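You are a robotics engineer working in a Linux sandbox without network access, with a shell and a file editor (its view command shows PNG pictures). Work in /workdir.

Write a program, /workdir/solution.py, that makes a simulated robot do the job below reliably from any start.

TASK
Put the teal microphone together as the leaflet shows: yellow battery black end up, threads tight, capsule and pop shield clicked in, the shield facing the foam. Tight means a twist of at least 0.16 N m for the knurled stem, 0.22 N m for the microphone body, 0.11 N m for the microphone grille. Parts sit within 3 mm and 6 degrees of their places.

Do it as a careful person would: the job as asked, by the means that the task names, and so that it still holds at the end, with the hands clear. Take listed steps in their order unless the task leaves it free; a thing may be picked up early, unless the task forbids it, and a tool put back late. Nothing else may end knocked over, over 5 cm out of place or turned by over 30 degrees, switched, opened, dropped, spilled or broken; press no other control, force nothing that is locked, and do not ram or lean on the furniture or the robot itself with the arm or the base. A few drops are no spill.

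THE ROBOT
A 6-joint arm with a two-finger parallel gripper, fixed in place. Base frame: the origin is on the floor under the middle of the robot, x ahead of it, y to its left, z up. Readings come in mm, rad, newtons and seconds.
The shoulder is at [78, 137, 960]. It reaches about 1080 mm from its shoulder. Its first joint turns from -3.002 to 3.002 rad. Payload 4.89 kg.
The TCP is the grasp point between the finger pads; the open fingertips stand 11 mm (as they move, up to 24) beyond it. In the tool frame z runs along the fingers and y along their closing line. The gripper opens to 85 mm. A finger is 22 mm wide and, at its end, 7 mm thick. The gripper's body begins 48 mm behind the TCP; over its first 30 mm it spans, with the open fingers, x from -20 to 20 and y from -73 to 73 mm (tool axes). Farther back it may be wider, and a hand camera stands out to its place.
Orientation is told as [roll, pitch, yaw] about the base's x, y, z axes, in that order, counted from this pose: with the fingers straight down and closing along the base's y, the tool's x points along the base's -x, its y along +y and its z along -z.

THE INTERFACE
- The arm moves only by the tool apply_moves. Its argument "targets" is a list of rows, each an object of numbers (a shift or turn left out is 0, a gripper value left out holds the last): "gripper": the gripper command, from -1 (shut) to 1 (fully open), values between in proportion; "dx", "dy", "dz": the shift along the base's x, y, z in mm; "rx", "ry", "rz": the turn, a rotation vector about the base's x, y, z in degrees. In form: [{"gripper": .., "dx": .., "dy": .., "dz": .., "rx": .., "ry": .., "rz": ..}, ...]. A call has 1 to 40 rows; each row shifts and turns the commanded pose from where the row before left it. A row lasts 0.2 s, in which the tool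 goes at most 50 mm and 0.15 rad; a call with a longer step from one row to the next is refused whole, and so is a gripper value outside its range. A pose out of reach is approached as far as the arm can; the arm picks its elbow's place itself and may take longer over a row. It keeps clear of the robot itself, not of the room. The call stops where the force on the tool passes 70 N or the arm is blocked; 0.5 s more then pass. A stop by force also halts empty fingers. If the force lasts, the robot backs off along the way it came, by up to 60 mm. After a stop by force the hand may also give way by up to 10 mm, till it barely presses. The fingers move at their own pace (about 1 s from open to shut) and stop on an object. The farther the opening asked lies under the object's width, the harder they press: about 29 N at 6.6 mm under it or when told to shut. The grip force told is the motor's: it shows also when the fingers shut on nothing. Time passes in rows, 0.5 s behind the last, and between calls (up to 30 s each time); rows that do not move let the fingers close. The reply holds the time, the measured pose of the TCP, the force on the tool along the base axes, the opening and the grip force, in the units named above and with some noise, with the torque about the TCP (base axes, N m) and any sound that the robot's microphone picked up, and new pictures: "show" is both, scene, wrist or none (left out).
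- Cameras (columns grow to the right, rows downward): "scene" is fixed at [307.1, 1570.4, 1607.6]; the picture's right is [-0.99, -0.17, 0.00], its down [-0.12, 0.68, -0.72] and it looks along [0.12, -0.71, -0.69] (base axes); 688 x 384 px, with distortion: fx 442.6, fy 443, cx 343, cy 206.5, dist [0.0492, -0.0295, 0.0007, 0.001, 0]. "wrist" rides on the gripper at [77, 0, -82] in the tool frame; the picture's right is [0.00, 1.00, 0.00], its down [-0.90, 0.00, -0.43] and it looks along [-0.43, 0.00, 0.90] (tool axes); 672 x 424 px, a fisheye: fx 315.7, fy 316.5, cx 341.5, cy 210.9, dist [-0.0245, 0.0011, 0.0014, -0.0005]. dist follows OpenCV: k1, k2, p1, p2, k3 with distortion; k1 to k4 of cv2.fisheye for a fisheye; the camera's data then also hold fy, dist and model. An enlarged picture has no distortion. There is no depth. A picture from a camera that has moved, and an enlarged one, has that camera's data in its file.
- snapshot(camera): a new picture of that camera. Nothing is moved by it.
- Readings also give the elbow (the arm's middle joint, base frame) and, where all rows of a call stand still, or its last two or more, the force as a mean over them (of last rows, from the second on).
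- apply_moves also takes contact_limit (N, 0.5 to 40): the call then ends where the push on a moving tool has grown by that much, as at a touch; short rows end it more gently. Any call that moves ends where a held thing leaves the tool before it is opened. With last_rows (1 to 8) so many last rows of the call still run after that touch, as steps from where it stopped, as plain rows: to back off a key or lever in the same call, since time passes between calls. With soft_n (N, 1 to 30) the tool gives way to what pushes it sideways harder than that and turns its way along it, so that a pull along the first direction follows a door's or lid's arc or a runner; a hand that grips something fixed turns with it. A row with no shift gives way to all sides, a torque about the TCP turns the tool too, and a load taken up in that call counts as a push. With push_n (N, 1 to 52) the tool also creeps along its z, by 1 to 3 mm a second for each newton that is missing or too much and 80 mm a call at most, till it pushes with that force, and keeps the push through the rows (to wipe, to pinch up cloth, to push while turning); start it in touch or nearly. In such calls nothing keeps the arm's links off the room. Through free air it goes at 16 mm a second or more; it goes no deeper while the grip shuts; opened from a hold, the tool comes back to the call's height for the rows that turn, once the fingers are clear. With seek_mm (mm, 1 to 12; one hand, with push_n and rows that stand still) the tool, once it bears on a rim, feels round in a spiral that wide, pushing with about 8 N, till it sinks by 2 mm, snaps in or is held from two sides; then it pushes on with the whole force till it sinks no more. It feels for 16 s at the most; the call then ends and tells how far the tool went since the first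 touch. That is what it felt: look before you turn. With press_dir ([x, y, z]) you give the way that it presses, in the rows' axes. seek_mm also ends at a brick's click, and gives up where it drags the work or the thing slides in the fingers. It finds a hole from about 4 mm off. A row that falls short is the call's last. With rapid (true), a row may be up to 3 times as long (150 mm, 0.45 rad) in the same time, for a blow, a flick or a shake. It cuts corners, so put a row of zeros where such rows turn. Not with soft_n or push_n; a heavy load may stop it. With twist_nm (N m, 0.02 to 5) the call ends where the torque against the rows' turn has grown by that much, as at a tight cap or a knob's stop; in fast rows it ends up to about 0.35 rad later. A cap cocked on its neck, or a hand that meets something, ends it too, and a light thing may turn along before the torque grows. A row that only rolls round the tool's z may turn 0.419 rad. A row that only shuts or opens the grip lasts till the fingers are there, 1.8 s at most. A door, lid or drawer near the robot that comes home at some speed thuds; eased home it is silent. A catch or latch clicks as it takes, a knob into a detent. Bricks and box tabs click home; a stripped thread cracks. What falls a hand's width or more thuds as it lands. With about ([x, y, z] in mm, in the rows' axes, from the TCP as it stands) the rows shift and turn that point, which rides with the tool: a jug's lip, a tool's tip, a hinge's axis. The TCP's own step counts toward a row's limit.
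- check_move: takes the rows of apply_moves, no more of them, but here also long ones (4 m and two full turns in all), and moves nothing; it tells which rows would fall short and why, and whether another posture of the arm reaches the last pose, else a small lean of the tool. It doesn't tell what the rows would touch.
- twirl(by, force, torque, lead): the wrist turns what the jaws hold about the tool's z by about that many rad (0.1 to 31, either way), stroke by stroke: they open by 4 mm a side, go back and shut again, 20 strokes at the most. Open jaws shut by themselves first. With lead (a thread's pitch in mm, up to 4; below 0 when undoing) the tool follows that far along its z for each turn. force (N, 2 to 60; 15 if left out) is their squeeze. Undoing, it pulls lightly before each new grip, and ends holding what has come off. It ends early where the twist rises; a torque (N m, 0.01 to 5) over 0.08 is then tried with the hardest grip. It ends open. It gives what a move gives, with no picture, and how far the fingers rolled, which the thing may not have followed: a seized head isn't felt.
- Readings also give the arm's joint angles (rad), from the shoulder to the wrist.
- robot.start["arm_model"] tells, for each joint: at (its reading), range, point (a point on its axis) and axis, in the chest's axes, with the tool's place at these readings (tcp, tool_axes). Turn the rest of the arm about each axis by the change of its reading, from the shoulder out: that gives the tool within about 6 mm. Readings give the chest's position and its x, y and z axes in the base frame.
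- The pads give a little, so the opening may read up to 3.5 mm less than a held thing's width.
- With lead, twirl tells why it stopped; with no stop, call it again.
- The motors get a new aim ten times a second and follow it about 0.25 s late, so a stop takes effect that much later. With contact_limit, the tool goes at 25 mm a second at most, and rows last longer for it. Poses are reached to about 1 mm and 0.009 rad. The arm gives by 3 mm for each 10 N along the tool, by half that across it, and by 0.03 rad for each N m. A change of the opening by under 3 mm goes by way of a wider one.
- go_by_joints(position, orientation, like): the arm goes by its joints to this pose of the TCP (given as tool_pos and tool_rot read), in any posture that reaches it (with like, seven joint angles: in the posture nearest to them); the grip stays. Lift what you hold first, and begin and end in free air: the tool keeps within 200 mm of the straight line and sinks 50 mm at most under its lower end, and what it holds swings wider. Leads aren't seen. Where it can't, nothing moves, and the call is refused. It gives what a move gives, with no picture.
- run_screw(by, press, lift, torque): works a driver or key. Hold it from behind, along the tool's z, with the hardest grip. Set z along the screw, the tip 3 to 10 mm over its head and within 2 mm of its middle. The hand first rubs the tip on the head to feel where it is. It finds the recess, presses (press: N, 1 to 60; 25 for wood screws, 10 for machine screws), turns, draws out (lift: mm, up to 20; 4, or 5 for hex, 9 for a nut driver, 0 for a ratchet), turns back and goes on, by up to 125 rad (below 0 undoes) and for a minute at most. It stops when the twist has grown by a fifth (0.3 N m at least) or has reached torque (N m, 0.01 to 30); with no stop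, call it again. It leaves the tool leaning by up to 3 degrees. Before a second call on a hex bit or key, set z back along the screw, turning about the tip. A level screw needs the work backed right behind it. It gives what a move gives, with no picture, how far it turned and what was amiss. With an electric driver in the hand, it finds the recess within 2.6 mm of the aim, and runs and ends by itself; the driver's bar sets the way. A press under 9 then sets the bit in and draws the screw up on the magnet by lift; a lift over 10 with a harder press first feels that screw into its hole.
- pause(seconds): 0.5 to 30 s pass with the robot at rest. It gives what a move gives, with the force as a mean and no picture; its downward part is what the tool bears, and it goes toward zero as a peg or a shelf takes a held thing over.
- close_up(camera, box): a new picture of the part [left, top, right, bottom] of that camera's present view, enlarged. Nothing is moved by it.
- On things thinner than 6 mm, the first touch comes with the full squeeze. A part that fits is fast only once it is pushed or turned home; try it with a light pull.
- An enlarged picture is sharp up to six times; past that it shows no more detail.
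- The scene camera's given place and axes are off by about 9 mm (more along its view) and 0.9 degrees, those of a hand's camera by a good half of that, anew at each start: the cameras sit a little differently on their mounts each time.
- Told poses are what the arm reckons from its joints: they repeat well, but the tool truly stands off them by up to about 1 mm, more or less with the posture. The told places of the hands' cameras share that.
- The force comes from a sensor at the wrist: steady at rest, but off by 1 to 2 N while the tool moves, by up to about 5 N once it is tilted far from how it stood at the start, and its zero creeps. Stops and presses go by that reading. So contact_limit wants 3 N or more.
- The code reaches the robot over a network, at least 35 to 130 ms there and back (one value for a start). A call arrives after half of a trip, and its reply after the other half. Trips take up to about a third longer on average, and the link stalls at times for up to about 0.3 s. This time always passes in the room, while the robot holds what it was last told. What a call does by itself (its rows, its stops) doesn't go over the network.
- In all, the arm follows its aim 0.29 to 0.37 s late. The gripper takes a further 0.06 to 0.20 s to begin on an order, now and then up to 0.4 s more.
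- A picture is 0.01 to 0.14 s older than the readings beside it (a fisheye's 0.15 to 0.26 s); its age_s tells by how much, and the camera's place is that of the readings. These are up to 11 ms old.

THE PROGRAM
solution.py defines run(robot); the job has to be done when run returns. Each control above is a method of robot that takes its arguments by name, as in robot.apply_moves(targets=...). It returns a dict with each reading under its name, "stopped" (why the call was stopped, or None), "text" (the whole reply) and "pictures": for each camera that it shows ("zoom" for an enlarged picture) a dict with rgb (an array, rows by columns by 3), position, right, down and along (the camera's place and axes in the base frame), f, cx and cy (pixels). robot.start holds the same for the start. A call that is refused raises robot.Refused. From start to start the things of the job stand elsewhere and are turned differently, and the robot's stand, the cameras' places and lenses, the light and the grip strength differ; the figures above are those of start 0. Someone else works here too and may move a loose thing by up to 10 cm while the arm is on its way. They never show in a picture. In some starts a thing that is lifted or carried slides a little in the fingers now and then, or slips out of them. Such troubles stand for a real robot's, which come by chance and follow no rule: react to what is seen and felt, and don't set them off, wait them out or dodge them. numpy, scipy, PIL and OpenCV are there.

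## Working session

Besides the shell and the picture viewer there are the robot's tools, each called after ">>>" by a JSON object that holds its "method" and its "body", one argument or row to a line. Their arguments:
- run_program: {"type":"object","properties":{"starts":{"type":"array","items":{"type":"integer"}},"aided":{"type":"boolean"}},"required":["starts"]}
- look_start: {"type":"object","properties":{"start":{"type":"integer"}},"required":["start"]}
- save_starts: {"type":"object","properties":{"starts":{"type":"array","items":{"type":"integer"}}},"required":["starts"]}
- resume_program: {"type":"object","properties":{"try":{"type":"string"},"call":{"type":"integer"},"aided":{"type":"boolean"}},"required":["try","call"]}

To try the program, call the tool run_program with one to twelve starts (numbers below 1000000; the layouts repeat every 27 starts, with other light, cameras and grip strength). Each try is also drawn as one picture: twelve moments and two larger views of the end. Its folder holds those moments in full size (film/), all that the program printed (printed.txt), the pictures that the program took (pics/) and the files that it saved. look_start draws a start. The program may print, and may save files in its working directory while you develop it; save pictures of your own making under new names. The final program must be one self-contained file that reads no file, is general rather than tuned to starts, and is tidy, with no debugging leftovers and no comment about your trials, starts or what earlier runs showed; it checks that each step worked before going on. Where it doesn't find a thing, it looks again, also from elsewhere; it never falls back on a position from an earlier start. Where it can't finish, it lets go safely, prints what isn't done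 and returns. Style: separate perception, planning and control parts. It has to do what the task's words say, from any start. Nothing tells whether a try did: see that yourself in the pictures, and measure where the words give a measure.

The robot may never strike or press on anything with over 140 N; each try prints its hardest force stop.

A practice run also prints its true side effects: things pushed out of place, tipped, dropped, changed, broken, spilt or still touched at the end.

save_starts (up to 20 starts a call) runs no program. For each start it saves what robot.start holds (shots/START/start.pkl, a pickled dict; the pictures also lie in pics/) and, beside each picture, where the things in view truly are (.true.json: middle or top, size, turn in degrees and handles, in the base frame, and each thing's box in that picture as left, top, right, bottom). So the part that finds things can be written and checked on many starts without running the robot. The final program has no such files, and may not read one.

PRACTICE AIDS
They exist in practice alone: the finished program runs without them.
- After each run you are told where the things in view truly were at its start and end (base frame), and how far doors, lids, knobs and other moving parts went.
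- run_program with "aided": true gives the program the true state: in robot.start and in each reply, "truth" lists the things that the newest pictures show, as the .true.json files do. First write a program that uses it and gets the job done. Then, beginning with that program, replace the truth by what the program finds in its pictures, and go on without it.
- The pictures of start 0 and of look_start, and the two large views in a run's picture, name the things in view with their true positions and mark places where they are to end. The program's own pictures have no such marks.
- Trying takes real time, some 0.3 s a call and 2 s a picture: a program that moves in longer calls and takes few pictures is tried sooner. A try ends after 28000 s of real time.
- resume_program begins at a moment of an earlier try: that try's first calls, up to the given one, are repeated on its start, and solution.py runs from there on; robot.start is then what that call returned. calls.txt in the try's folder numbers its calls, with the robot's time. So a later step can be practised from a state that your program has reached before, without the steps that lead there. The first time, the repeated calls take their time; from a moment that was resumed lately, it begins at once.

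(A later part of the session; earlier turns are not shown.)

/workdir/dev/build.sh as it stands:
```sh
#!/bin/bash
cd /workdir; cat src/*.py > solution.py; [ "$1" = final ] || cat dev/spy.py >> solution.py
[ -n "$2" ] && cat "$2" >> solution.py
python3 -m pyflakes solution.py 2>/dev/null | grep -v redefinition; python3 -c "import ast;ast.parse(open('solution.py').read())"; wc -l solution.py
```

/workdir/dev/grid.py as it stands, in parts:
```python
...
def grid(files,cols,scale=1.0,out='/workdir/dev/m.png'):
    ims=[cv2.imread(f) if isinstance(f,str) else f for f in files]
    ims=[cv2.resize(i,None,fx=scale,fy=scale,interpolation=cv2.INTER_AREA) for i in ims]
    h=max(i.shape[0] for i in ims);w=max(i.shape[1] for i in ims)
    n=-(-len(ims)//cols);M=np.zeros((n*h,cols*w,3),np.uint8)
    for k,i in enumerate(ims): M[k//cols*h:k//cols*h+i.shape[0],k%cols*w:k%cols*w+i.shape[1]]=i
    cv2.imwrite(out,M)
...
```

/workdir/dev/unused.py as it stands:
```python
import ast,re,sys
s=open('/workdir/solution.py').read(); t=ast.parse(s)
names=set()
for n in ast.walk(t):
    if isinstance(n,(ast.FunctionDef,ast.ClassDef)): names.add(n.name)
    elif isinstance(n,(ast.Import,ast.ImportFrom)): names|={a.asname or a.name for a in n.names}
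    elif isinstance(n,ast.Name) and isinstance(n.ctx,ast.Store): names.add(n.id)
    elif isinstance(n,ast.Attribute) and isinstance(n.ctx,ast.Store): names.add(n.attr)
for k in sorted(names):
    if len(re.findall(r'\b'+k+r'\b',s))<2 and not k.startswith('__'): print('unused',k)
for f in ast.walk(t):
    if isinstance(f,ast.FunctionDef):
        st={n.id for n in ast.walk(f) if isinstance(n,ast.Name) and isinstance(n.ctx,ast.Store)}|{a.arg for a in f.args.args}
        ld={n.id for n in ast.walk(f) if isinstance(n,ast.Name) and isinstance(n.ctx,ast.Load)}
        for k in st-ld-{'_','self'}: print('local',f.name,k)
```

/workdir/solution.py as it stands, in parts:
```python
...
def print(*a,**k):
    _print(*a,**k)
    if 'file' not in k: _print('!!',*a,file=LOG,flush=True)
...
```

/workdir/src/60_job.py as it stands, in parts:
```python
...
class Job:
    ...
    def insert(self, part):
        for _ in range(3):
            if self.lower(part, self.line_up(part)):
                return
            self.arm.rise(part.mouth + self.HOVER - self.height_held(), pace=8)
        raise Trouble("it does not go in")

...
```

>>> {"method": "run_program", "body": {
  "starts": [58,63,59,61,62,64],
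  "aided": true
}}

```text
start 58: the program ran to its end; ended at 357 s after 154 calls; force stops 0; side effects: none; picture: runs/023_start58/film.png
truly, at the start (base frame, mm): round microphone foot middle [578.0, 678.0, 778.0], turned 33.0 degrees; shock mount middle [649.0, 542.0, 771.0], turned 109.0 degrees; yellow battery middle [791.0, 549.0, 785.0], turned 34.0 degrees; foam cover middle [468.0, 811.0, 789.0], turned -105.0 degrees; knurled stem middle [701.0, 622.0, 787.0], turned -77.0 degrees; microphone body middle [388.0, 717.0, 801.0], turned 60.0 degrees; microphone capsule middle [589.0, 472.0, 777.0], turned 129.0 degrees; microphone grille middle [450.0, 625.0, 785.0], turned 11.0 degrees; pop shield middle [745.0, 435.0, 855.0], turned 23.0 degrees
truly, at the end (base frame, mm): round microphone foot middle [578.0, 677.0, 778.0], turned 33.0 degrees; shock mount middle [579.0, 677.0, 831.0], turned 59.0 degrees; yellow battery middle [791.0, 549.0, 785.0], turned 34.0 degrees; foam cover middle [468.0, 811.0, 789.0], turned -105.0 degrees; knurled stem middle [578.0, 677.0, 807.0], turned -60.0 degrees; microphone body middle [388.0, 717.0, 801.0], turned 60.0 degrees; microphone capsule middle [589.0, 472.0, 777.0], turned 129.0 degrees; microphone grille middle [450.0, 625.0, 785.0], turned 11.0 degrees; pop shield middle [745.0, 435.0, 855.0], turned 23.0 degrees; usb stick middle [714.0, 728.0, 764.0], turned -25.0 degrees; wooden parts holder middle [720.0, 429.0, 770.0], turned -67.0 degrees
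truly, parts that move: puzzle game case lid turns from 0 (shut) to 115 (open) degrees: 108 at the start, 108 to 108 on the way, 108 at the end; racing game case lid turns from 0 (shut) to 115 (open) degrees: 115 at the start, 115 to 115 on the way, 115 at the end
shock mount: it slipped out of the fingers
The microphone is assembled.
clock 357 calls 154 cpu 101 rss 568

start 63: the program ran to its end; ended at 359 s after 155 calls; force stops 0; side effects: none; picture: runs/023_start63/film.png
truly, at the start (base frame, mm): round microphone foot middle [503.0, 672.0, 778.0], turned 46.0 degrees; shock mount middle [539.0, 513.0, 771.0], turned 79.0 degrees; yellow battery middle [457.0, 559.0, 785.0], turned -13.0 degrees; foam cover middle [337.0, 799.0, 789.0], turned 126.0 degrees; knurled stem middle [366.0, 599.0, 787.0], turned 111.0 degrees; microphone body middle [393.0, 752.0, 801.0], turned -126.0 degrees; microphone capsule middle [606.0, 398.0, 777.0], turned 130.0 degrees; microphone grille middle [342.0, 699.0, 785.0], turned 125.0 degrees; pop shield middle [703.0, 475.0, 855.0], turned 75.0 degrees
truly, at the end (base frame, mm): round microphone foot middle [502.0, 673.0, 778.0], turned 46.0 degrees; shock mount middle [502.0, 673.0, 831.0], turned -111.0 degrees; yellow battery middle [457.0, 559.0, 785.0], turned -13.0 degrees; foam cover middle [337.0, 799.0, 789.0], turned 126.0 degrees; knurled stem middle [502.0, 673.0, 807.0], turned 111.0 degrees; microphone body middle [393.0, 752.0, 801.0], turned -126.0 degrees; microphone capsule middle [606.0, 398.0, 777.0], turned 130.0 degrees; microphone grille middle [342.0, 699.0, 785.0], turned 125.0 degrees; pop shield middle [703.0, 475.0, 855.0], turned 75.0 degrees; usb stick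 middle [643.0, 728.0, 764.0], turned -25.0 degrees
truly, parts that move: racing game case lid turns from 0 (shut) to 115 (open) degrees: 115 at the start, 115 to 115 on the way, 115 at the end; puzzle game case lid turns from 0 (shut) to 115 (open) degrees: 108 at the start, 108 to 108 on the way, 108 at the end
shock mount: it slipped out of the fingers
The microphone is assembled.
clock 359 calls 155 cpu 100 rss 549

start 59: the program ran to its end; ended at 393 s after 173 calls; force stops 0; side effects: none; picture: runs/023_start59/film.png
truly, at the start (base frame, mm): round microphone foot middle [484.0, 619.0, 778.0], turned 65.0 degrees; shock mount middle [573.0, 492.0, 771.0], turned 36.0 degrees; yellow battery middle [709.0, 393.0, 785.0], turned 82.0 degrees; foam cover middle [346.0, 696.0, 789.0], turned -66.0 degrees; knurled stem middle [319.0, 596.0, 787.0], turned 73.0 degrees; microphone body middle [385.0, 537.0, 801.0], turned -58.0 degrees; microphone capsule middle [826.0, 373.0, 777.0], turned 68.0 degrees; microphone grille middle [418.0, 740.0, 785.0], turned -60.0 degrees; pop shield middle [701.0, 484.0, 855.0], turned 50.0 degrees
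truly, at the end (base frame, mm): round microphone foot middle [483.0, 619.0, 778.0], turned 65.0 degrees; shock mount middle [484.0, 619.0, 831.0], turned 13.0 degrees; yellow battery middle [709.0, 393.0, 785.0], turned 82.0 degrees; foam cover middle [346.0, 696.0, 789.0], turned -66.0 degrees; knurled stem middle [483.0, 619.0, 807.0], turned 46.0 degrees; microphone body middle [385.0, 537.0, 801.0], turned -58.0 degrees; microphone capsule middle [826.0, 373.0, 777.0], turned 68.0 degrees; microphone grille middle [418.0, 740.0, 785.0], turned -60.0 degrees; pop shield middle [701.0, 484.0, 855.0], turned 50.0 degrees; usb stick middle [643.0, 658.0, 764.0], turned -25.0 degrees; wooden parts holder middle [682.0, 467.0, 770.0], turned -40.0 degrees
truly, parts that move: racing game case lid turns from 0 (shut) to 115 (open) degrees: 115 at the start, 115 to 115 on the way, 115 at the end; puzzle game case lid turns from 0 (shut) to 115 (open) degrees: 108 at the start, 108 to 108 on the way, 108 at the end
shock mount: it slipped out of the fingers
The microphone is assembled.
clock 393 calls 173 cpu 134 rss 567

start 61: the program ran to its end; ended at 324 s after 150 calls; force stops 0; side effects: none; picture: runs/023_start61/film.png
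truly, at the start (base frame, mm): round microphone foot middle [518.0, 565.0, 778.0], turned 42.0 degrees; shock mount middle [608.0, 435.0, 771.0], turned 62.0 degrees; yellow battery middle [575.0, 380.0, 785.0], turned 159.0 degrees; foam cover middle [394.0, 715.0, 789.0], turned 24.0 degrees; knurled stem middle [367.0, 624.0, 787.0], turned -93.0 degrees; microphone body middle [292.0, 638.0, 801.0], turned 14.0 degrees; microphone capsule middle [656.0, 301.0, 777.0], turned 166.0 degrees; microphone grille middle [454.0, 464.0, 785.0], turned 161.0 degrees; pop shield middle [747.0, 408.0, 855.0], turned 22.0 degrees
truly, at the end (base frame, mm): round microphone foot middle [518.0, 565.0, 778.0], turned 42.0 degrees; shock mount middle [518.0, 566.0, 831.0], turned 34.0 degrees; yellow battery middle [575.0, 380.0, 785.0], turned 159.0 degrees; foam cover middle [394.0, 715.0, 789.0], turned 24.0 degrees; knurled stem middle [518.0, 565.0, 807.0], turned -59.0 degrees; microphone body middle [292.0, 638.0, 801.0], turned 14.0 degrees; microphone capsule middle [656.0, 301.0, 777.0], turned 166.0 degrees; microphone grille middle [454.0, 464.0, 785.0], turned 161.0 degrees; pop shield middle [747.0, 408.0, 855.0], turned 22.0 degrees; usb stick middle [679.0, 622.0, 764.0], turned -25.0 degrees
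truly, parts that move: racing game case lid turns from 0 (shut) to 115 (open) degrees: 115 at the start, 115 to 115 on the way, 115 at the end; puzzle game case lid turns from 0 (shut) to 115 (open) degrees: 108 at the start, 108 to 108 on the way, 108 at the end
shock mount: it slipped out of the fingers
The microphone is assembled.
clock 324 calls 150 cpu 100 rss 575

start 62: the program ran to its end; ended at 811 s after 342 calls; force stops 0; side effects: none; picture: runs/023_start62/film.png
truly, at the start (base frame, mm): round microphone foot middle [486.0, 605.0, 778.0], turned -46.0 degrees; shock mount middle [589.0, 488.0, 771.0], turned -67.0 degrees; yellow battery middle [670.0, 347.0, 785.0], turned 72.0 degrees; foam cover middle [321.0, 657.0, 789.0], turned -133.0 degrees; knurled stem middle [524.0, 431.0, 787.0], turned -162.0 degrees; microphone body middle [358.0, 797.0, 801.0], turned 89.0 degrees; microphone capsule middle [337.0, 557.0, 777.0], turned 47.0 degrees; microphone grille middle [387.0, 706.0, 785.0], turned 166.0 degrees; pop shield middle [663.0, 401.0, 855.0], turned 59.0 degrees
truly, at the end (base frame, mm): round microphone foot middle [486.0, 605.0, 778.0], turned -46.0 degrees; shock mount middle [486.0, 605.0, 831.0], turned -14.0 degrees; yellow battery middle [670.0, 347.0, 785.0], turned 72.0 degrees; foam cover middle [321.0, 657.0, 789.0], turned -133.0 degrees; knurled stem middle [486.0, 605.0, 807.0], turned 168.0 degrees; microphone body middle [358.0, 797.0, 801.0], turned 89.0 degrees; microphone capsule middle [337.0, 557.0, 777.0], turned 47.0 degrees; microphone grille middle [387.0, 706.0, 785.0], turned 166.0 degrees; pop shield middle [663.0, 401.0, 855.0], turned 59.0 degrees; usb stick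 middle [643.0, 658.0, 764.0], turned -25.0 degrees; wooden parts holder middle [646.0, 381.0, 770.0], turned -31.0 degrees
truly, parts that move: racing game case lid turns from 0 (shut) to 115 (open) degrees: 115 at the start, 115 to 115 on the way, 115 at the end; puzzle game case lid turns from 0 (shut) to 115 (open) degrees: 108 at the start, 108 to 108 on the way, 108 at the end
shock mount: it slipped out of the fingers
The microphone is assembled.
clock 811 calls 342 cpu 432 rss 542

start 64: the program ran to its end; ended at 346 s after 152 calls; force stops 0; side effects: none; picture: runs/023_start64/film.png
truly, at the start (base frame, mm): round microphone foot middle [380.0, 616.0, 778.0], turned -121.0 degrees; shock mount middle [499.0, 533.0, 771.0], turned 8.0 degrees; yellow battery middle [510.0, 686.0, 785.0], turned -47.0 degrees; foam cover middle [391.0, 843.0, 789.0], turned 53.0 degrees; knurled stem middle [463.0, 807.0, 787.0], turned -57.0 degrees; microphone body middle [323.0, 752.0, 801.0], turned 151.0 degrees; microphone capsule middle [556.0, 587.0, 777.0], turned -26.0 degrees; microphone grille middle [559.0, 724.0, 785.0], turned 25.0 degrees; pop shield middle [675.0, 560.0, 855.0], turned 79.0 degrees
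truly, at the end (base frame, mm): round microphone foot middle [379.0, 616.0, 778.0], turned -120.0 degrees; shock mount middle [379.0, 616.0, 831.0], turned 102.0 degrees; yellow battery middle [510.0, 686.0, 785.0], turned -47.0 degrees; foam cover middle [391.0, 843.0, 789.0], turned 53.0 degrees; knurled stem middle [379.0, 616.0, 807.0], turned -98.0 degrees; microphone body middle [323.0, 752.0, 801.0], turned 151.0 degrees; microphone capsule middle [556.0, 587.0, 777.0], turned -26.0 degrees; microphone grille middle [559.0, 724.0, 785.0], turned 25.0 degrees; pop shield middle [675.0, 560.0, 855.0], turned 79.0 degrees
truly, parts that move: racing game case lid turns from 0 (shut) to 115 (open) degrees: 115 at the start, 115 to 115 on the way, 115 at the end
shock mount: it slipped out of the fingers
The microphone is assembled.
clock 346 calls 152 cpu 110 rss 582
```

```bash
cd /workdir; for s in 58 63 59 61 62 64; do echo == $s; sed -n '/ACCIDENT/,$p' runs/023_start$s/log.txt | grep "^< find\|^< pick\|^< righting\|^!!\|^< measure_held\|^< confirm\|put_down" | cut -c1-200; done
```

```text
== 58
!! shock mount: it slipped out of the fingers
< find ('[608.3 617.7 774.9] lean 34.7 err [ 0.  -1.  -2.1] tilt 37', {'name': 'shock mount', 'centre': [611.0, 613.0, 786.0], 'size': [58.0, 58.0, 22.0], 'yaw': 124.0, 'tilt': 37, 'foot_top_z': [757.
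< pick tilt 35 yaw 116 room 14 cpu 1
< confirm [607.8 619.5 774.9] lean 34.7 err [-0.5  0.8 -2.1] tilt 37 cpu 0
< confirm [606.9 620.3 774.9] lean 34.7 err [-1.4  1.7 -2.1] tilt 37 cpu 0
< measure_held ('[579.6 677.8 857.7] lean 4.2 err [ 0.9  1.3 -1.3] tilt 3', 'held', array([-1.6,  0.2, 23.2])) cpu 1
!! The microphone is assembled.
!! clock 357 calls 154 cpu 101 rss 568
== 63
!! shock mount: it slipped out of the fingers
< find ('[516.4 607.  775.6] lean 35.7 err [-0.6 -0.1 -1.5] tilt 36', {'name': 'shock mount', 'centre': [519.0, 601.0, 786.0], 'size': [58.0, 58.0, 22.0], 'yaw': 102.0, 'tilt': 36, 'foot_top_z': [759.
< pick tilt 10 yaw -85 room 15 cpu 1
< confirm [516.1 606.7 775.6] lean 35.7 err [-1.  -0.4 -1.5] tilt 36 cpu 0
< confirm [515.9 606.3 775.6] lean 35.7 err [-1.1 -0.8 -1.5] tilt 36 cpu 0
< measure_held ('[501.1 672.6 856.5] lean 0.2 err [ 0.2  0.7 -0.5] tilt 0', 'held', array([ 9.5, -0.3, 24.7])) cpu 1
< measure_held ('[502.  672.4 828.8] lean 0.3 err [-0.   0.5 -0.2] tilt 1', 'held', array([ 9.8, -0.1, 24.7])) cpu 1
!! The microphone is assembled.
!! clock 359 calls 155 cpu 100 rss 549
== 59
!! shock mount: it slipped out of the fingers
< find ('[521.8 563.4 774.2] lean 34.7 err [-0.2 -0.5 -2.8] tilt 35', {'name': 'shock mount', 'centre': [526.0, 559.0, 786.0], 'size': [58.0, 58.0, 22.0], 'yaw': 65.0, 'tilt': 35, 'foot_top_z': [754.0
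< pick tilt 35 yaw 116 room 15 cpu 1
< confirm [521.  564.3 774.2] lean 34.7 err [-1.   0.4 -2.8] tilt 35 cpu 0
< confirm [520.4 565.1 774.2] lean 34.7 err [-1.6  1.3 -2.8] tilt 35 cpu 0
< measure_held ('[483.9 617.4 857.7] lean 0.2 err [ 0.9 -0.6 -1.3] tilt 1', 'held', array([ 0.9,  0.2, 22.8])) cpu 1
!! The microphone is assembled.
!! clock 393 calls 173 cpu 134 rss 567
== 61
!! shock mount: it slipped out of the fingers
< find ('[573.6 481.4 759.9] lean 0.0 err [-0.4  0.4 -0.1] tilt 0', {'name': 'shock mount', 'centre': [574.0, 481.0, 771.0], 'size': [58.0, 58.0, 22.0], 'yaw': 94.0, 'tilt': 0, 'foot_top_z': [760.0, 7
< pick tilt 0 yaw 115 room 24 cpu 1
< confirm [573.9 481.2 759.9] lean 0.0 err [-0.1  0.2 -0.1] tilt 0 cpu 0
< confirm [573.9 481.4 759.9] lean 0.0 err [-0.1  0.4 -0.1] tilt 0 cpu 0
< measure_held ('[517.1 565.9 854.4] lean 0.1 err [-0.9  0.9 -0.6] tilt 0', 'held', array([-0. ,  0.2, 23.5])) cpu 1
!! The microphone is assembled.
!! clock 324 calls 150 cpu 100 rss 575
== 62
!! shock mount: it slipped out of the fingers
< find ('[536.4 548.9 778.5] lean 45.9 err [ 0.4 -0.2 -1.9] tilt 46', {'name': 'shock mount', 'centre': [541.0, 543.0, 788.0], 'size': [58.0, 58.0, 22.0], 'yaw': -105.0, 'tilt': 46, 'foot_top_z': [751
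< righting tilt 0 w 58/76 room 22 goal [505. 439. 788.] lean 90 cpu 1
< confirm [536.4 549.4 779.1] lean 46.0 err [ 0.5  0.3 -1.2] tilt 46 cpu 0
< confirm [536.6 549.2 778.8] lean 46.2 err [ 0.6  0.1 -1.6] tilt 46 cpu 0
< measure_held ('[504.2 438.6 832.2] lean 90.0 err [ 0.1 -0.8 -2.8] tilt 89', 'held', array([12.5, -0.3, 21.8])) cpu 1
> put_down #266
< find ('[504.9 438.9 788.1] lean 90.4 err [ 0.7 -0.4  0. ] tilt 90', {'name': 'shock mount', 'centre': [512.0, 447.0, 788.0], 'size': [58.0, 58.0, 22.0], 'yaw': -46.0, 'tilt': 90, 'foot_top_z': [747.
< righting tilt 55 w 58/76 room 19 goal [583. 493. 759.] lean 0 cpu 0
< confirm [504.4 439.5 786.8] lean 90.3 err [ 0.2  0.2 -1.2] tilt 90 cpu 0
< confirm [504.4 439.4 786.8] lean 90.2 err [ 0.3  0.1 -1.3] tilt 90 cpu 0
< measure_held ('[582.3 494.2 804.5] lean 0.2 err [ 0.3  0.2 -0.5] tilt 0', 'held', array([ 9.3,  0.2, 25. ])) cpu 1
> put_down #300
< find ('[583.2 492.2 759.1] lean 0.0 err [ 0.2 -0.8 -0.9] tilt 0', {'name': 'shock mount', 'centre': [583.0, 493.0, 771.0], 'size': [58.0, 58.0, 22.0], 'yaw': -2.0, 'tilt': 0, 'foot_top_z': [760.0, 7
< pick tilt 0 yaw 67 room 21 cpu 1
< confirm [582.9 492.7 759.1] lean 0.0 err [-0.1 -0.3 -0.9] tilt 0 cpu 0
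< confirm [582.8 492.8 759.1] lean 0.0 err [-0.2 -0.2 -0.9] tilt 0 cpu 0
< measure_held ('[485.5 605.3 854.9] lean 0.4 err [ 0.5  0.2 -1.1] tilt 0', 'held', array([-0.3,  0.1, 24.6])) cpu 1
!! The microphone is assembled.
!! clock 811 calls 342 cpu 432 rss 542
== 64
!! shock mount: it slipped out of the fingers
< find ('[439.2 573.4 772.9] lean 28.7 err [-0.7  0.1 -0.5] tilt 29', {'name': 'shock mount', 'centre': [444.0, 570.0, 783.0], 'size': [58.0, 58.0, 22.0], 'yaw': 20.0, 'tilt': 29, 'foot_top_z': [755.0
< pick tilt 29 yaw -25 room 14 cpu 1
< confirm [439.5 573.6 772.9] lean 28.7 err [-0.4  0.3 -0.5] tilt 29 cpu 0
< confirm [439.5 573.7 772.9] lean 28.7 err [-0.4  0.4 -0.5] tilt 29 cpu 0
< measure_held ('[378.9 614.7 856.5] lean 0.1 err [-0.1 -0.3 -0.5] tilt 0', 'held', array([ 0.8,  0.1, 23.1])) cpu 1
!! The microphone is assembled.
!! clock 346 calls 152 cpu 110 rss 582
```

```bash
cd /workdir; dev/build.sh final; python3 dev/unused.py; awk 'length>120' solution.py; grep -n "truth\|open(\|pickle\|print(" solution.py; cp solution.py dev/final_a.py
```

```text
1909 solution.py
1415:                print(f"{name}: {trouble}")
1905:        print("The microphone is assembled.")
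1907:        print("Stopped. Not mounted: " + ", ".join(part.name for part in ORDER if part not in job.done) + ".")
```

>>> {"method": "run_program", "body": {
  "starts": [14,15,16,17,18,19,20]
}}

```text
start 14: the program ran to its end; ended at 784 s after 368 calls; force stops 0; side effects: none; picture: runs/024_start14/film.png
truly, at the start (base frame, mm): round microphone foot middle [606.0, 652.0, 778.0], turned 36.0 degrees; shock mount middle [769.0, 624.0, 771.0], turned 174.0 degrees; yellow battery middle [877.0, 410.0, 785.0], turned -9.0 degrees; foam cover middle [549.0, 827.0, 789.0], turned 142.0 degrees; knurled stem middle [469.0, 801.0, 787.0], turned 68.0 degrees; microphone body middle [706.0, 546.0, 801.0], turned -145.0 degrees; microphone capsule middle [672.0, 459.0, 777.0], turned -84.0 degrees; microphone grille middle [414.0, 761.0, 785.0], turned 25.0 degrees; pop shield middle [801.0, 438.0, 855.0], turned 17.0 degrees
truly, at the end (base frame, mm): round microphone foot middle [606.0, 651.0, 778.0], turned 35.0 degrees; shock mount middle [606.0, 651.0, 831.0], turned -151.0 degrees; foam cover middle [606.0, 651.0, 930.0], turned 125.0 degrees; knurled stem middle [606.0, 651.0, 807.0], turned 46.0 degrees; microphone body middle [606.0, 651.0, 865.0], turned -152.0 degrees; pop shield middle [648.0, 681.0, 871.0], turned 35.0 degrees; usb stick middle [785.0, 729.0, 764.0], turned -25.0 degrees
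truly, parts that move: puzzle game case lid turns from 0 (shut) to 115 (open) degrees: 108 at the start, 108 to 108 on the way, 108 at the end; racing game case lid turns from 0 (shut) to 115 (open) degrees: 115 at the start, 115 to 115 on the way, 115 at the end
The microphone is assembled.

start 15: the program ran to its end; ended at 874 s after 416 calls; force stops 0; side effects: none; picture: runs/024_start15/film.png
truly, at the start (base frame, mm): round microphone foot middle [530.0, 643.0, 778.0], turned -38.0 degrees; shock mount middle [674.0, 598.0, 771.0], turned -146.0 degrees; yellow battery middle [427.0, 593.0, 785.0], turned -166.0 degrees; foam cover middle [379.0, 771.0, 789.0], turned 41.0 degrees; knurled stem middle [473.0, 842.0, 787.0], turned -16.0 degrees; microphone body middle [348.0, 679.0, 801.0], turned 106.0 degrees; microphone capsule middle [646.0, 516.0, 777.0], turned 92.0 degrees; microphone grille middle [616.0, 750.0, 785.0], turned -159.0 degrees; pop shield middle [758.0, 440.0, 855.0], turned 29.0 degrees
truly, at the end (base frame, mm): round microphone foot middle [530.0, 644.0, 778.0], turned -38.0 degrees; shock mount middle [531.0, 644.0, 831.0], turned -144.0 degrees; foam cover middle [530.0, 644.0, 930.0], turned -53.0 degrees; knurled stem middle [530.0, 644.0, 807.0], turned -106.0 degrees; microphone body middle [530.0, 644.0, 865.0], turned 77.0 degrees; pop shield middle [571.0, 612.0, 871.0], turned -38.0 degrees
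truly, parts that move: puzzle game case lid turns from 0 (shut) to 115 (open) degrees: 108 at the start, 108 to 108 on the way, 108 at the end; racing game case lid turns from 0 (shut) to 115 (open) degrees: 115 at the start, 115 to 115 on the way, 115 at the end
grille: it is not to be seen in the fingers
The microphone is assembled.

start 16: the program ran to its end; ended at 673 s after 311 calls; force stops 0; side effects: none; picture: runs/024_start16/film.png
truly, at the start (base frame, mm): round microphone foot middle [455.0, 581.0, 778.0], turned -36.0 degrees; shock mount middle [500.0, 438.0, 771.0], turned 116.0 degrees; yellow battery middle [629.0, 589.0, 785.0], turned 167.0 degrees; foam cover middle [310.0, 793.0, 789.0], turned -23.0 degrees; knurled stem middle [262.0, 663.0, 787.0], turned -105.0 degrees; microphone body middle [578.0, 646.0, 801.0], turned 131.0 degrees; microphone capsule middle [568.0, 345.0, 777.0], turned 145.0 degrees; microphone grille middle [372.0, 692.0, 785.0], turned 98.0 degrees; pop shield middle [674.0, 427.0, 855.0], turned 60.0 degrees
truly, at the end (base frame, mm): round microphone foot middle [453.0, 581.0, 778.0], turned -36.0 degrees; shock mount middle [453.0, 582.0, 831.0], turned 119.0 degrees; foam cover middle [454.0, 581.0, 930.0], turned -136.0 degrees; knurled stem middle [453.0, 581.0, 807.0], turned -163.0 degrees; microphone body middle [453.0, 581.0, 865.0], turned 117.0 degrees; pop shield middle [495.0, 551.0, 871.0], turned 144.0 degrees; usb stick middle [608.0, 693.0, 764.0], turned -25.0 degrees
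truly, parts that move: racing game case lid turns from 0 (shut) to 115 (open) degrees: 115 at the start, 115 to 115 on the way, 115 at the end; puzzle game case lid turns from 0 (shut) to 115 (open) degrees: 108 at the start, 108 to 108 on the way, 108 at the end
The microphone is assembled.

start 17: the program ran to its end; ended at 678 s after 310 calls; force stops 0; side effects: none; picture: runs/024_start17/film.png
truly, at the start (base frame, mm): round microphone foot middle [546.0, 599.0, 778.0], turned -44.0 degrees; shock mount middle [708.0, 535.0, 771.0], turned 66.0 degrees; yellow battery middle [589.0, 467.0, 785.0], turned -118.0 degrees; foam cover middle [444.0, 684.0, 789.0], turned -172.0 degrees; knurled stem middle [370.0, 615.0, 787.0], turned -99.0 degrees; microphone body middle [362.0, 751.0, 801.0], turned 173.0 degrees; microphone capsule middle [775.0, 302.0, 777.0], turned -90.0 degrees; microphone grille middle [480.0, 496.0, 785.0], turned 75.0 degrees; pop shield middle [690.0, 415.0, 855.0], turned 72.0 degrees
truly, at the end (base frame, mm): round microphone foot middle [546.0, 599.0, 778.0], turned -44.0 degrees; shock mount middle [546.0, 598.0, 831.0], turned 66.0 degrees; foam cover middle [545.0, 599.0, 930.0], turned 156.0 degrees; knurled stem middle [546.0, 599.0, 807.0], turned -163.0 degrees; microphone body middle [546.0, 599.0, 865.0], turned 106.0 degrees; pop shield middle [583.0, 562.0, 871.0], turned 136.0 degrees; wooden parts holder middle [679.0, 393.0, 770.0], turned -18.0 degrees; usb stick middle [679.0, 693.0, 764.0], turned -25.0 degrees
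truly, parts that move: racing game case lid turns from 0 (shut) to 115 (open) degrees: 115 at the start, 115 to 115 on the way, 115 at the end; puzzle game case lid turns from 0 (shut) to 115 (open) degrees: 108 at the start, 108 to 108 on the way, 108 at the end
The microphone is assembled.

start 18: the program ran to its end; ended at 759 s after 340 calls; force stops 0; side effects: none; picture: runs/024_start18/film.png
truly, at the start (base frame, mm): round microphone foot middle [552.0, 721.0, 778.0], turned -45.0 degrees; shock mount middle [670.0, 664.0, 771.0], turned -129.0 degrees; yellow battery middle [656.0, 520.0, 785.0], turned -27.0 degrees; foam cover middle [453.0, 810.0, 789.0], turned 58.0 degrees; knurled stem middle [416.0, 695.0, 787.0], turned -139.0 degrees; microphone body middle [392.0, 893.0, 801.0], turned -120.0 degrees; microphone capsule middle [614.0, 495.0, 777.0], turned -33.0 degrees; microphone grille middle [583.0, 561.0, 785.0], turned 6.0 degrees; pop shield middle [746.0, 589.0, 855.0], turned 65.0 degrees
truly, at the end (base frame, mm): round microphone foot middle [552.0, 721.0, 778.0], turned -45.0 degrees; shock mount middle [552.0, 721.0, 831.0], turned -89.0 degrees; foam cover middle [553.0, 721.0, 930.0], turned 35.0 degrees; knurled stem middle [552.0, 721.0, 807.0], turned 158.0 degrees; microphone body middle [552.0, 721.0, 865.0], turned 160.0 degrees; pop shield middle [588.0, 684.0, 871.0], turned 136.0 degrees; wooden parts holder middle [732.0, 568.0, 770.0], turned -25.0 degrees; usb stick middle [714.0, 799.0, 764.0], turned -25.0 degrees
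truly, parts that move: puzzle game case lid turns from 0 (shut) to 115 (open) degrees: 108 at the start, 108 to 108 on the way, 108 at the end; racing game case lid turns from 0 (shut) to 115 (open) degrees: 115 at the start, 115 to 115 on the way, 115 at the end
The microphone is assembled.

start 19: the program ran to its end; ended at 699 s after 306 calls; force stops 0; side effects: none; picture: runs/024_start19/film.png
truly, at the start (base frame, mm): round microphone foot middle [394.0, 736.0, 778.0], turned -46.0 degrees; shock mount middle [411.0, 574.0, 771.0], turned 69.0 degrees; yellow battery middle [304.0, 648.0, 785.0], turned -112.0 degrees; foam cover middle [251.0, 880.0, 789.0], turned -45.0 degrees; knurled stem middle [195.0, 800.0, 787.0], turned -134.0 degrees; microphone body middle [266.0, 784.0, 801.0], turned -19.0 degrees; microphone capsule middle [500.0, 590.0, 777.0], turned 149.0 degrees; microphone grille middle [340.0, 841.0, 785.0], turned 31.0 degrees; pop shield middle [612.0, 495.0, 855.0], turned 23.0 degrees
truly, at the end (base frame, mm): round microphone foot middle [394.0, 736.0, 778.0], turned -46.0 degrees; shock mount middle [394.0, 737.0, 831.0], turned 68.0 degrees; foam cover middle [394.0, 736.0, 930.0], turned -104.0 degrees; knurled stem middle [394.0, 736.0, 807.0], turned -141.0 degrees; microphone body middle [394.0, 736.0, 865.0], turned -47.0 degrees; pop shield middle [430.0, 699.0, 871.0], turned -46.0 degrees; usb stick middle [537.0, 764.0, 764.0], turned -25.0 degrees
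truly, parts that move: racing game case lid turns from 0 (shut) to 115 (open) degrees: 115 at the start, 115 to 115 on the way, 115 at the end; puzzle game case lid turns from 0 (shut) to 115 (open) degrees: 108 at the start, 108 to 108 on the way, 108 at the end
The microphone is assembled.

start 20: the program ran to its end; ended at 661 s after 309 calls; force stops 0; side effects: none; picture: runs/024_start20/film.png
truly, at the start (base frame, mm): round microphone foot middle [389.0, 748.0, 778.0], turned -46.0 degrees; shock mount middle [552.0, 819.0, 771.0], turned -119.0 degrees; yellow battery middle [636.0, 684.0, 785.0], turned -178.0 degrees; foam cover middle [278.0, 811.0, 789.0], turned -60.0 degrees; knurled stem middle [432.0, 886.0, 787.0], turned -42.0 degrees; microphone body middle [478.0, 664.0, 801.0], turned -44.0 degrees; microphone capsule middle [484.0, 561.0, 777.0], turned 12.0 degrees; microphone grille middle [573.0, 675.0, 785.0], turned -49.0 degrees; pop shield middle [650.0, 553.0, 855.0], turned 30.0 degrees
truly, at the end (base frame, mm): round microphone foot middle [389.0, 748.0, 778.0], turned -46.0 degrees; shock mount middle [389.0, 748.0, 831.0], turned -100.0 degrees; foam cover middle [390.0, 749.0, 930.0], turned -94.0 degrees; knurled stem middle [389.0, 748.0, 807.0], turned 13.0 degrees; microphone body middle [389.0, 748.0, 865.0], turned -50.0 degrees; pop shield middle [425.0, 711.0, 871.0], turned -46.0 degrees
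truly, parts that move: racing game case lid turns from 0 (shut) to 115 (open) degrees: 115 at the start, 115 to 115 on the way, 115 at the end; puzzle game case lid turns from 0 (shut) to 115 (open) degrees: 108 at the start, 108 to 108 on the way, 108 at the end
The microphone is assembled.
```

```bash
cd /workdir; cmp solution.py dev/final_a.py && echo same; ls runs/024_start15 runs/024_start15/film; head -c 1500 runs/024_start15/calls.txt; echo; ls runs/024_start15/pics | wc -l; grep -c . runs/024_start15/calls.txt
```

```text
same
runs/024_start15:
calls.txt
film
film.png
pics
printed.txt
solution.py

runs/024_start15/film:
00_0s.png
01_25s.png
02_77s.png
03_120s.png
04_165s.png
05_210s.png
06_261s.png
07_329s.png
08_424s.png
09_587s.png
10_736s.png
11_874s.png
1 7.1 s apply_moves
2 7.2 s snapshot
3 11.3 s apply_moves
4 11.4 s snapshot
5 12.9 s apply_moves
6 13.0 s snapshot
7 15.2 s apply_moves
8 15.3 s snapshot
9 17.0 s apply_moves
10 17.1 s snapshot
11 19.7 s apply_moves
12 19.8 s snapshot
13 21.3 s apply_moves
14 21.4 s snapshot
15 23.9 s apply_moves
16 24.1 s snapshot
17 25.4 s apply_moves
18 25.5 s snapshot
19 27.8 s apply_moves
20 27.9 s snapshot
21 29.3 s apply_moves
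22 29.4 s snapshot
23 31.7 s apply_moves
24 31.8 s snapshot
25 33.1 s apply_moves
26 33.2 s snapshot
27 38.2 s apply_moves
28 38.3 s close_up
29 44.1 s apply_moves
30 44.2 s close_up
31 76.9 s apply_moves
32 77.0 s close_up
33 80.2 s apply_moves
34 80.3 s close_up
35 83.8 s apply_moves
36 83.9 s close_up
37 87.5 s apply_moves
38 87.6 s close_up
39 90.8 s apply_moves
40 90.9 s close_up
41 95.9 s apply_moves
42 96.8 s apply_moves
43 99.9 s apply_moves
44 104.1 s apply_moves
45 105.4 s apply_moves
46 107.7 s apply_moves
47 107.8 s close_up
48 113.5 s apply_moves
49 113.6 s snapshot
50 115.5 s apply_moves
51 115.6 s close_up
52 116.8 s apply_moves
53 120.4 s apply_moves
54 120.5 s close_up
55 122.0 s apply_moves
56 123.4 s apply_moves
57 124.3 s apply_moves
58 128.1 s apply_moves
59 129.2 s pause
60 129.3 s close_up
61 130.7 s apply_moves
62 131.8 s apply_moves
63 134.3 s apply_moves
64 136.6 s apply_moves
65 138.3 s apply_moves
66 140.2 s apply_moves
67 140.3 s close_up
68 140.5 s close_up
69 148.7 s apply_moves
70 152.4 s apply_moves
71 153.7 s apply_moves
72 165.2
286
416
```

View /workdir/runs/024_start15/film.png

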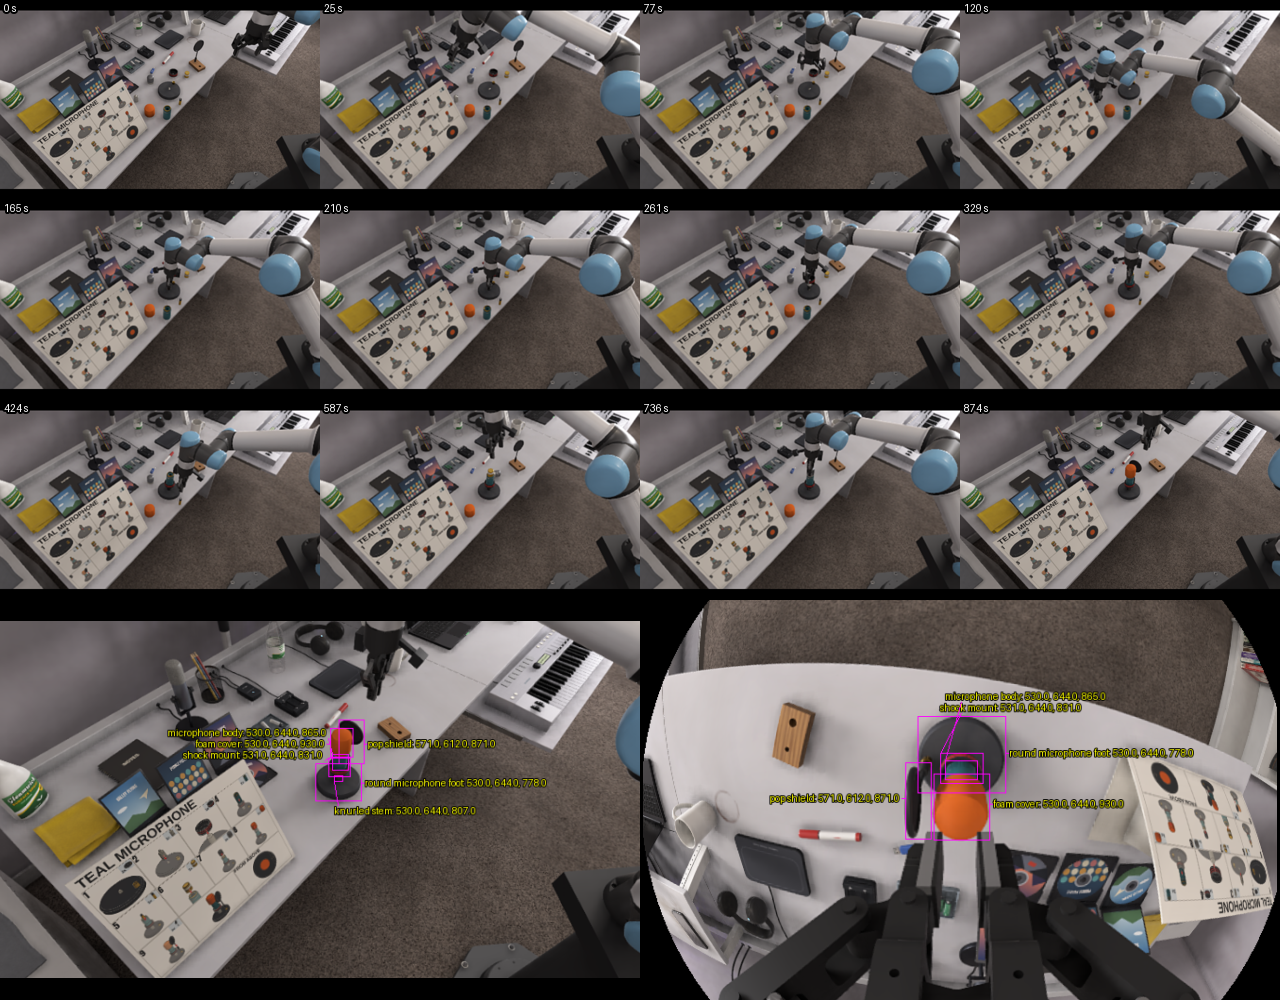

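```bash
cd /workdir; awk '$2>500 && $2<720' runs/024_start15/calls.txt | tr '\n' ';' | sed 's/apply_moves/m/g; s/ s / /g'; echo; ls runs/024_start15/pics/*.png | sed 's/.*\///' | tr '\n' ' '; cat dev/grid.py
```

```text
228 500.7 m;229 500.8 close_up;230 509.7 m;231 511.0 m;232 513.1 m;233 517.8 m;234 517.9 snapshot;235 518.2 close_up;236 518.9 close_up;237 519.5 close_up;238 520.2 close_up;239 524.5 close_up;240 526.5 close_up;241 528.6 close_up;242 530.9 close_up;243 533.4 close_up;244 534.3 close_up;245 535.1 close_up;246 536.2 close_up;247 539.8 m;248 539.9 close_up;249 540.3 close_up;250 540.7 close_up;251 541.2 close_up;252 543.4 m;253 543.5 snapshot;254 550.2 m;255 550.3 snapshot;256 552.3 m;257 552.4 close_up;258 553.7 m;259 557.2 m;260 557.3 close_up;261 559.0 m;262 560.3 m;263 561.2 m;264 568.4 m;265 568.5 close_up;266 570.0 m;267 571.9 m;268 574.6 m;269 576.0 m;270 578.0 m;271 585.2 m;272 585.3 snapshot;273 585.6 close_up;274 586.4 close_up;275 587.0 close_up;276 587.8 close_up;277 593.6 close_up;278 596.0 close_up;279 598.3 close_up;280 600.8 close_up;281 603.3 close_up;282 604.4 close_up;283 605.4 close_up;284 606.5 close_up;285 610.2 m;286 610.3 close_up;287 610.7 close_up;288 611.2 close_up;289 613.7 m;290 613.8 snapshot;291 621.1 m;292 621.2 snapshot;293 623.1 m;294 623.2 close_up;295 624.5 m;296 628.0 m;297 628.1 close_up;298 630.4 m;299 631.6 m;300 632.5 m;301 640.0 m;302 640.1 close_up;303 641.4 m;304 643.3 m;305 645.7 m;306 646.8 m;307 648.9 m;308 653.0 m;309 653.1 snapshot;310 653.5 close_up;311 654.1 close_up;312 654.8 close_up;313 655.5 close_up;314 662.0 close_up;315 664.4 close_up;316 666.8 close_up;317 668.9 close_up;318 671.5 close_up;319 672.5 close_up;320 673.5 close_up;321 674.4 close_up;322 678.4 m;323 678.5 close_up;324 678.7 close_up;325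 679.3 close_up;326 679.7 close_up;327 680.1 close_up;328 685.4 m;329 685.5 snapshot;330 687.4 m;331 687.5 close_up;332 688.7 m;333 692.2 m;334 692.3 close_up;335 694.4 m;336 695.6 m;337 696.5 m;338 700.0 m;339 701.0 pause;340 701.1 close_up;341 702.6 m;342 703.7 m;343 705.8 m;344 708.1 m;345 709.4 m;346 711.3 m;347 711.4 close_up;348 711.5 close_up;349 718.2 m;
000_scene.png 000_wrist.png 003_wrist.png 005_wrist.png 008_wrist.png 010_wrist.png 012_wrist.png 015_wrist.png 017_wrist.png 019_wrist.png 022_wrist.png 024_wrist.png 026_wrist.png 029_wrist.png 031_wrist.png 034_zoom.png 037_zoom.png 040_zoom.png 042_zoom.png 045_zoom.png 047_zoom.png 050_zoom.png 059_zoom.png 062_wrist.png 064_zoom.png 068_zoom.png 075_zoom.png 083_zoom.png 084_zoom.png 120_zoom.png 121_zoom.png 124_wrist.png 126_zoom.png 129_zoom.png 136_zoom.png 142_zoom.png 143_zoom.png 146_wrist.png 148_zoom.png 151_zoom.png 158_zoom.png 165_zoom.png 166_zoom.png 206_zoom.png 207_zoom.png 210_wrist.png 212_zoom.png 215_zoom.png 221_zoom.png 228_zoom.png 229_zoom.png 231_wrist.png 233_zoom.png 236_zoom.png 242_zoom.png 249_zoom.png 250_zoom.png 252_wrist.png 254_zoom.png 257_zoom.png 263_zoom.png 266_zoom.png 271_wrist.png 272_zoom.png 273_zoom.png 274_zoom.png 275_zoom.png 276_zoom.png 277_zoom.png 278_zoom.png 280_zoom.png 281_zoom.png 282_zoom.png 283_zoom.png 284_zoom.png 286_zoom.png 287_zoom.png 288_zoom.png 289_zoom.png 291_wrist.png 293_wrist.png 295_zoom.png 299_zoom.png 304_zoom.png 311_wrist.png 312_zoom.png 313_zoom.png 314_zoom.png 316_zoom.png 317_zoom.png 318_zoom.png 319_zoom.png 320_zoom.png 321_zoom.png 322_zoom.png 323_zoom.png 324_zoom.png 326_zoom.png 327_zoom.png 328_zoom.png 330_wrist.png 333_wrist.png 335_zoom.png 338_zoom.png 343_zoom.png 350_wrist.png 351_zoom.png 352_zoom.png 354_zoom.png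 355_zoom.png 356_zoom.png 357_zoom.png 358_zoom.png 359_zoom.png 360_zoom.png 361_zoom.png 362_zoom.png 363_zoom.png 365_zoom.png 366_zoom.png 367_zoom.png 368_zoom.png 369_zoom.png 371_wrist.png 373_zoom.png 377_zoom.png 383_zoom.png 390_zoom.png 391_zoom.png 419_zoom.png 420_zoom.png 422_wrist.png 424_zoom.png 427_zoom.png 434_zoom.png 440_zoom.png 441_zoom.png 443_wrist.png 445_zoom.png 453_zoom.png 454_zoom.png 461_zoom.png 462_zoom.png import sys,cv2,numpy as np
def grid(files,cols,scale=1.0,out='/workdir/dev/m.png'):
    ims=[cv2.imread(f) if isinstance(f,str) else f for f in files]
    ims=[cv2.resize(i,None,fx=scale,fy=scale,interpolation=cv2.INTER_AREA) for i in ims]
    h=max(i.shape[0] for i in ims);w=max(i.shape[1] for i in ims)
    n=-(-len(ims)//cols);M=np.zeros((n*h,cols*w,3),np.uint8)
    for k,i in enumerate(ims): M[k//cols*h:k//cols*h+i.shape[0],k%cols*w:k%cols*w+i.shape[1]]=i
    cv2.imwrite(out,M)
if __name__=='__main__': grid(sys.argv[3:],int(sys.argv[1]),float(sys.argv[2]))
```

```bash
cd /workdir/runs/024_start15/pics; python3 - <<'EOF'
import cv2,sys
sys.path.insert(0,'/workdir/dev')
from grid import grid
ims=[]
for n in ('254','257','263','266','272','286','295','299','304','312','326','338','343','351','377','383'):
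    i=cv2.imread(n+'_zoom.png'); i=cv2.resize(i,(300,300),interpolation=cv2.INTER_AREA); cv2.putText(i,n,(5,20),0,.6,(0,255,255),2); ims.append(i)
grid(ims,4,1.0,'/tmp/m.png')
EOF
```

```text
(no output)
```

View /tmp/m.png

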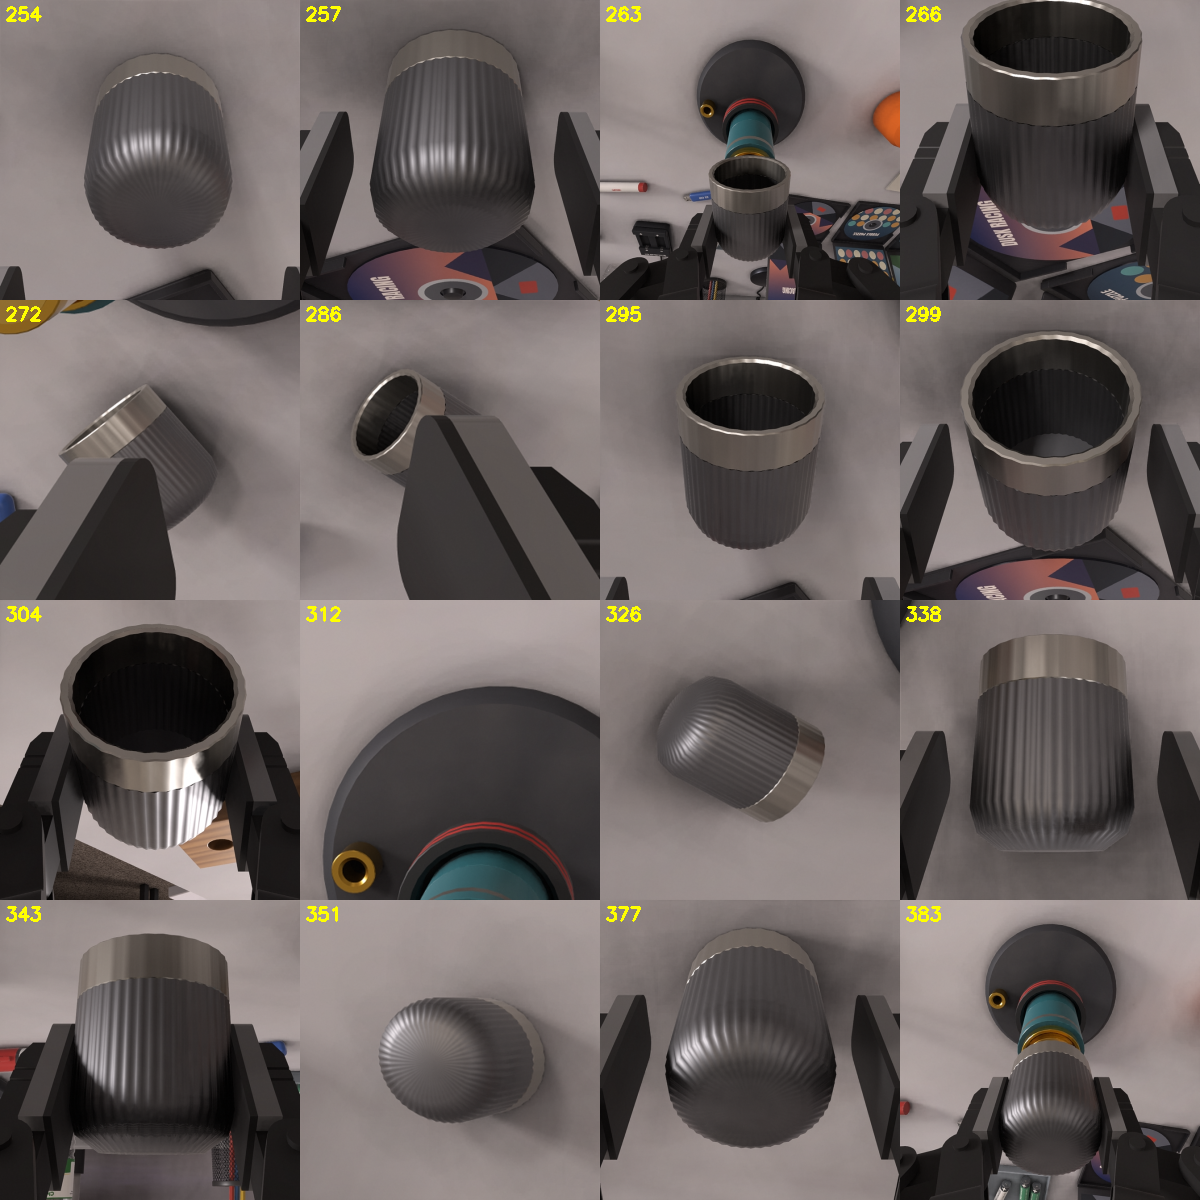

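```bash
cd /workdir; cat > dev/checks.py <<'EOF'
import cv2,sys,glob,os,numpy as np
sys.path.insert(0,'/workdir/dev')
from grid import grid
rows=[]
for run in sys.argv[1:]:
    kinds=[l.split()[-1] for l in open(run+'/calls.txt')]
    pics=[p for p in sorted(glob.glob(run+'/pics/*.png')) if not os.path.basename(p).startswith('000')]
    idx=[i for i,k in enumerate(kinds) if k in('snapshot','close_up')]
    at=dict(zip(idx,pics))
    pairs=[at[i] for i in idx if kinds[i]==kinds[i-1]=='close_up' and kinds[i-2]=='apply_moves' and (i+1==len(kinds) or kinds[i+1]!='close_up')]
    sel=pairs[-7:]; assert len(idx)==len(pics),(len(idx),len(pics))
    for p in sel:
        i=cv2.resize(cv2.imread(p),(180,180),interpolation=cv2.INTER_AREA); i=np.uint8(255*(i/255)**.75)
        cv2.putText(i,run.split('start')[-1]+':'+os.path.basename(p)[:3],(3,14),0,.45,(0,255,255),1); rows.append(i)
    print(run,len(pairs))
grid(rows,7,1.0,'/tmp/m.png')
EOF
python3 dev/checks.py runs/024_start*; cmp solution.py dev/final_a.py && echo same
```

```text
runs/024_start14 11
runs/024_start15 11
runs/024_start16 11
runs/024_start17 11
runs/024_start18 11
runs/024_start19 11
runs/024_start20 11
same
```

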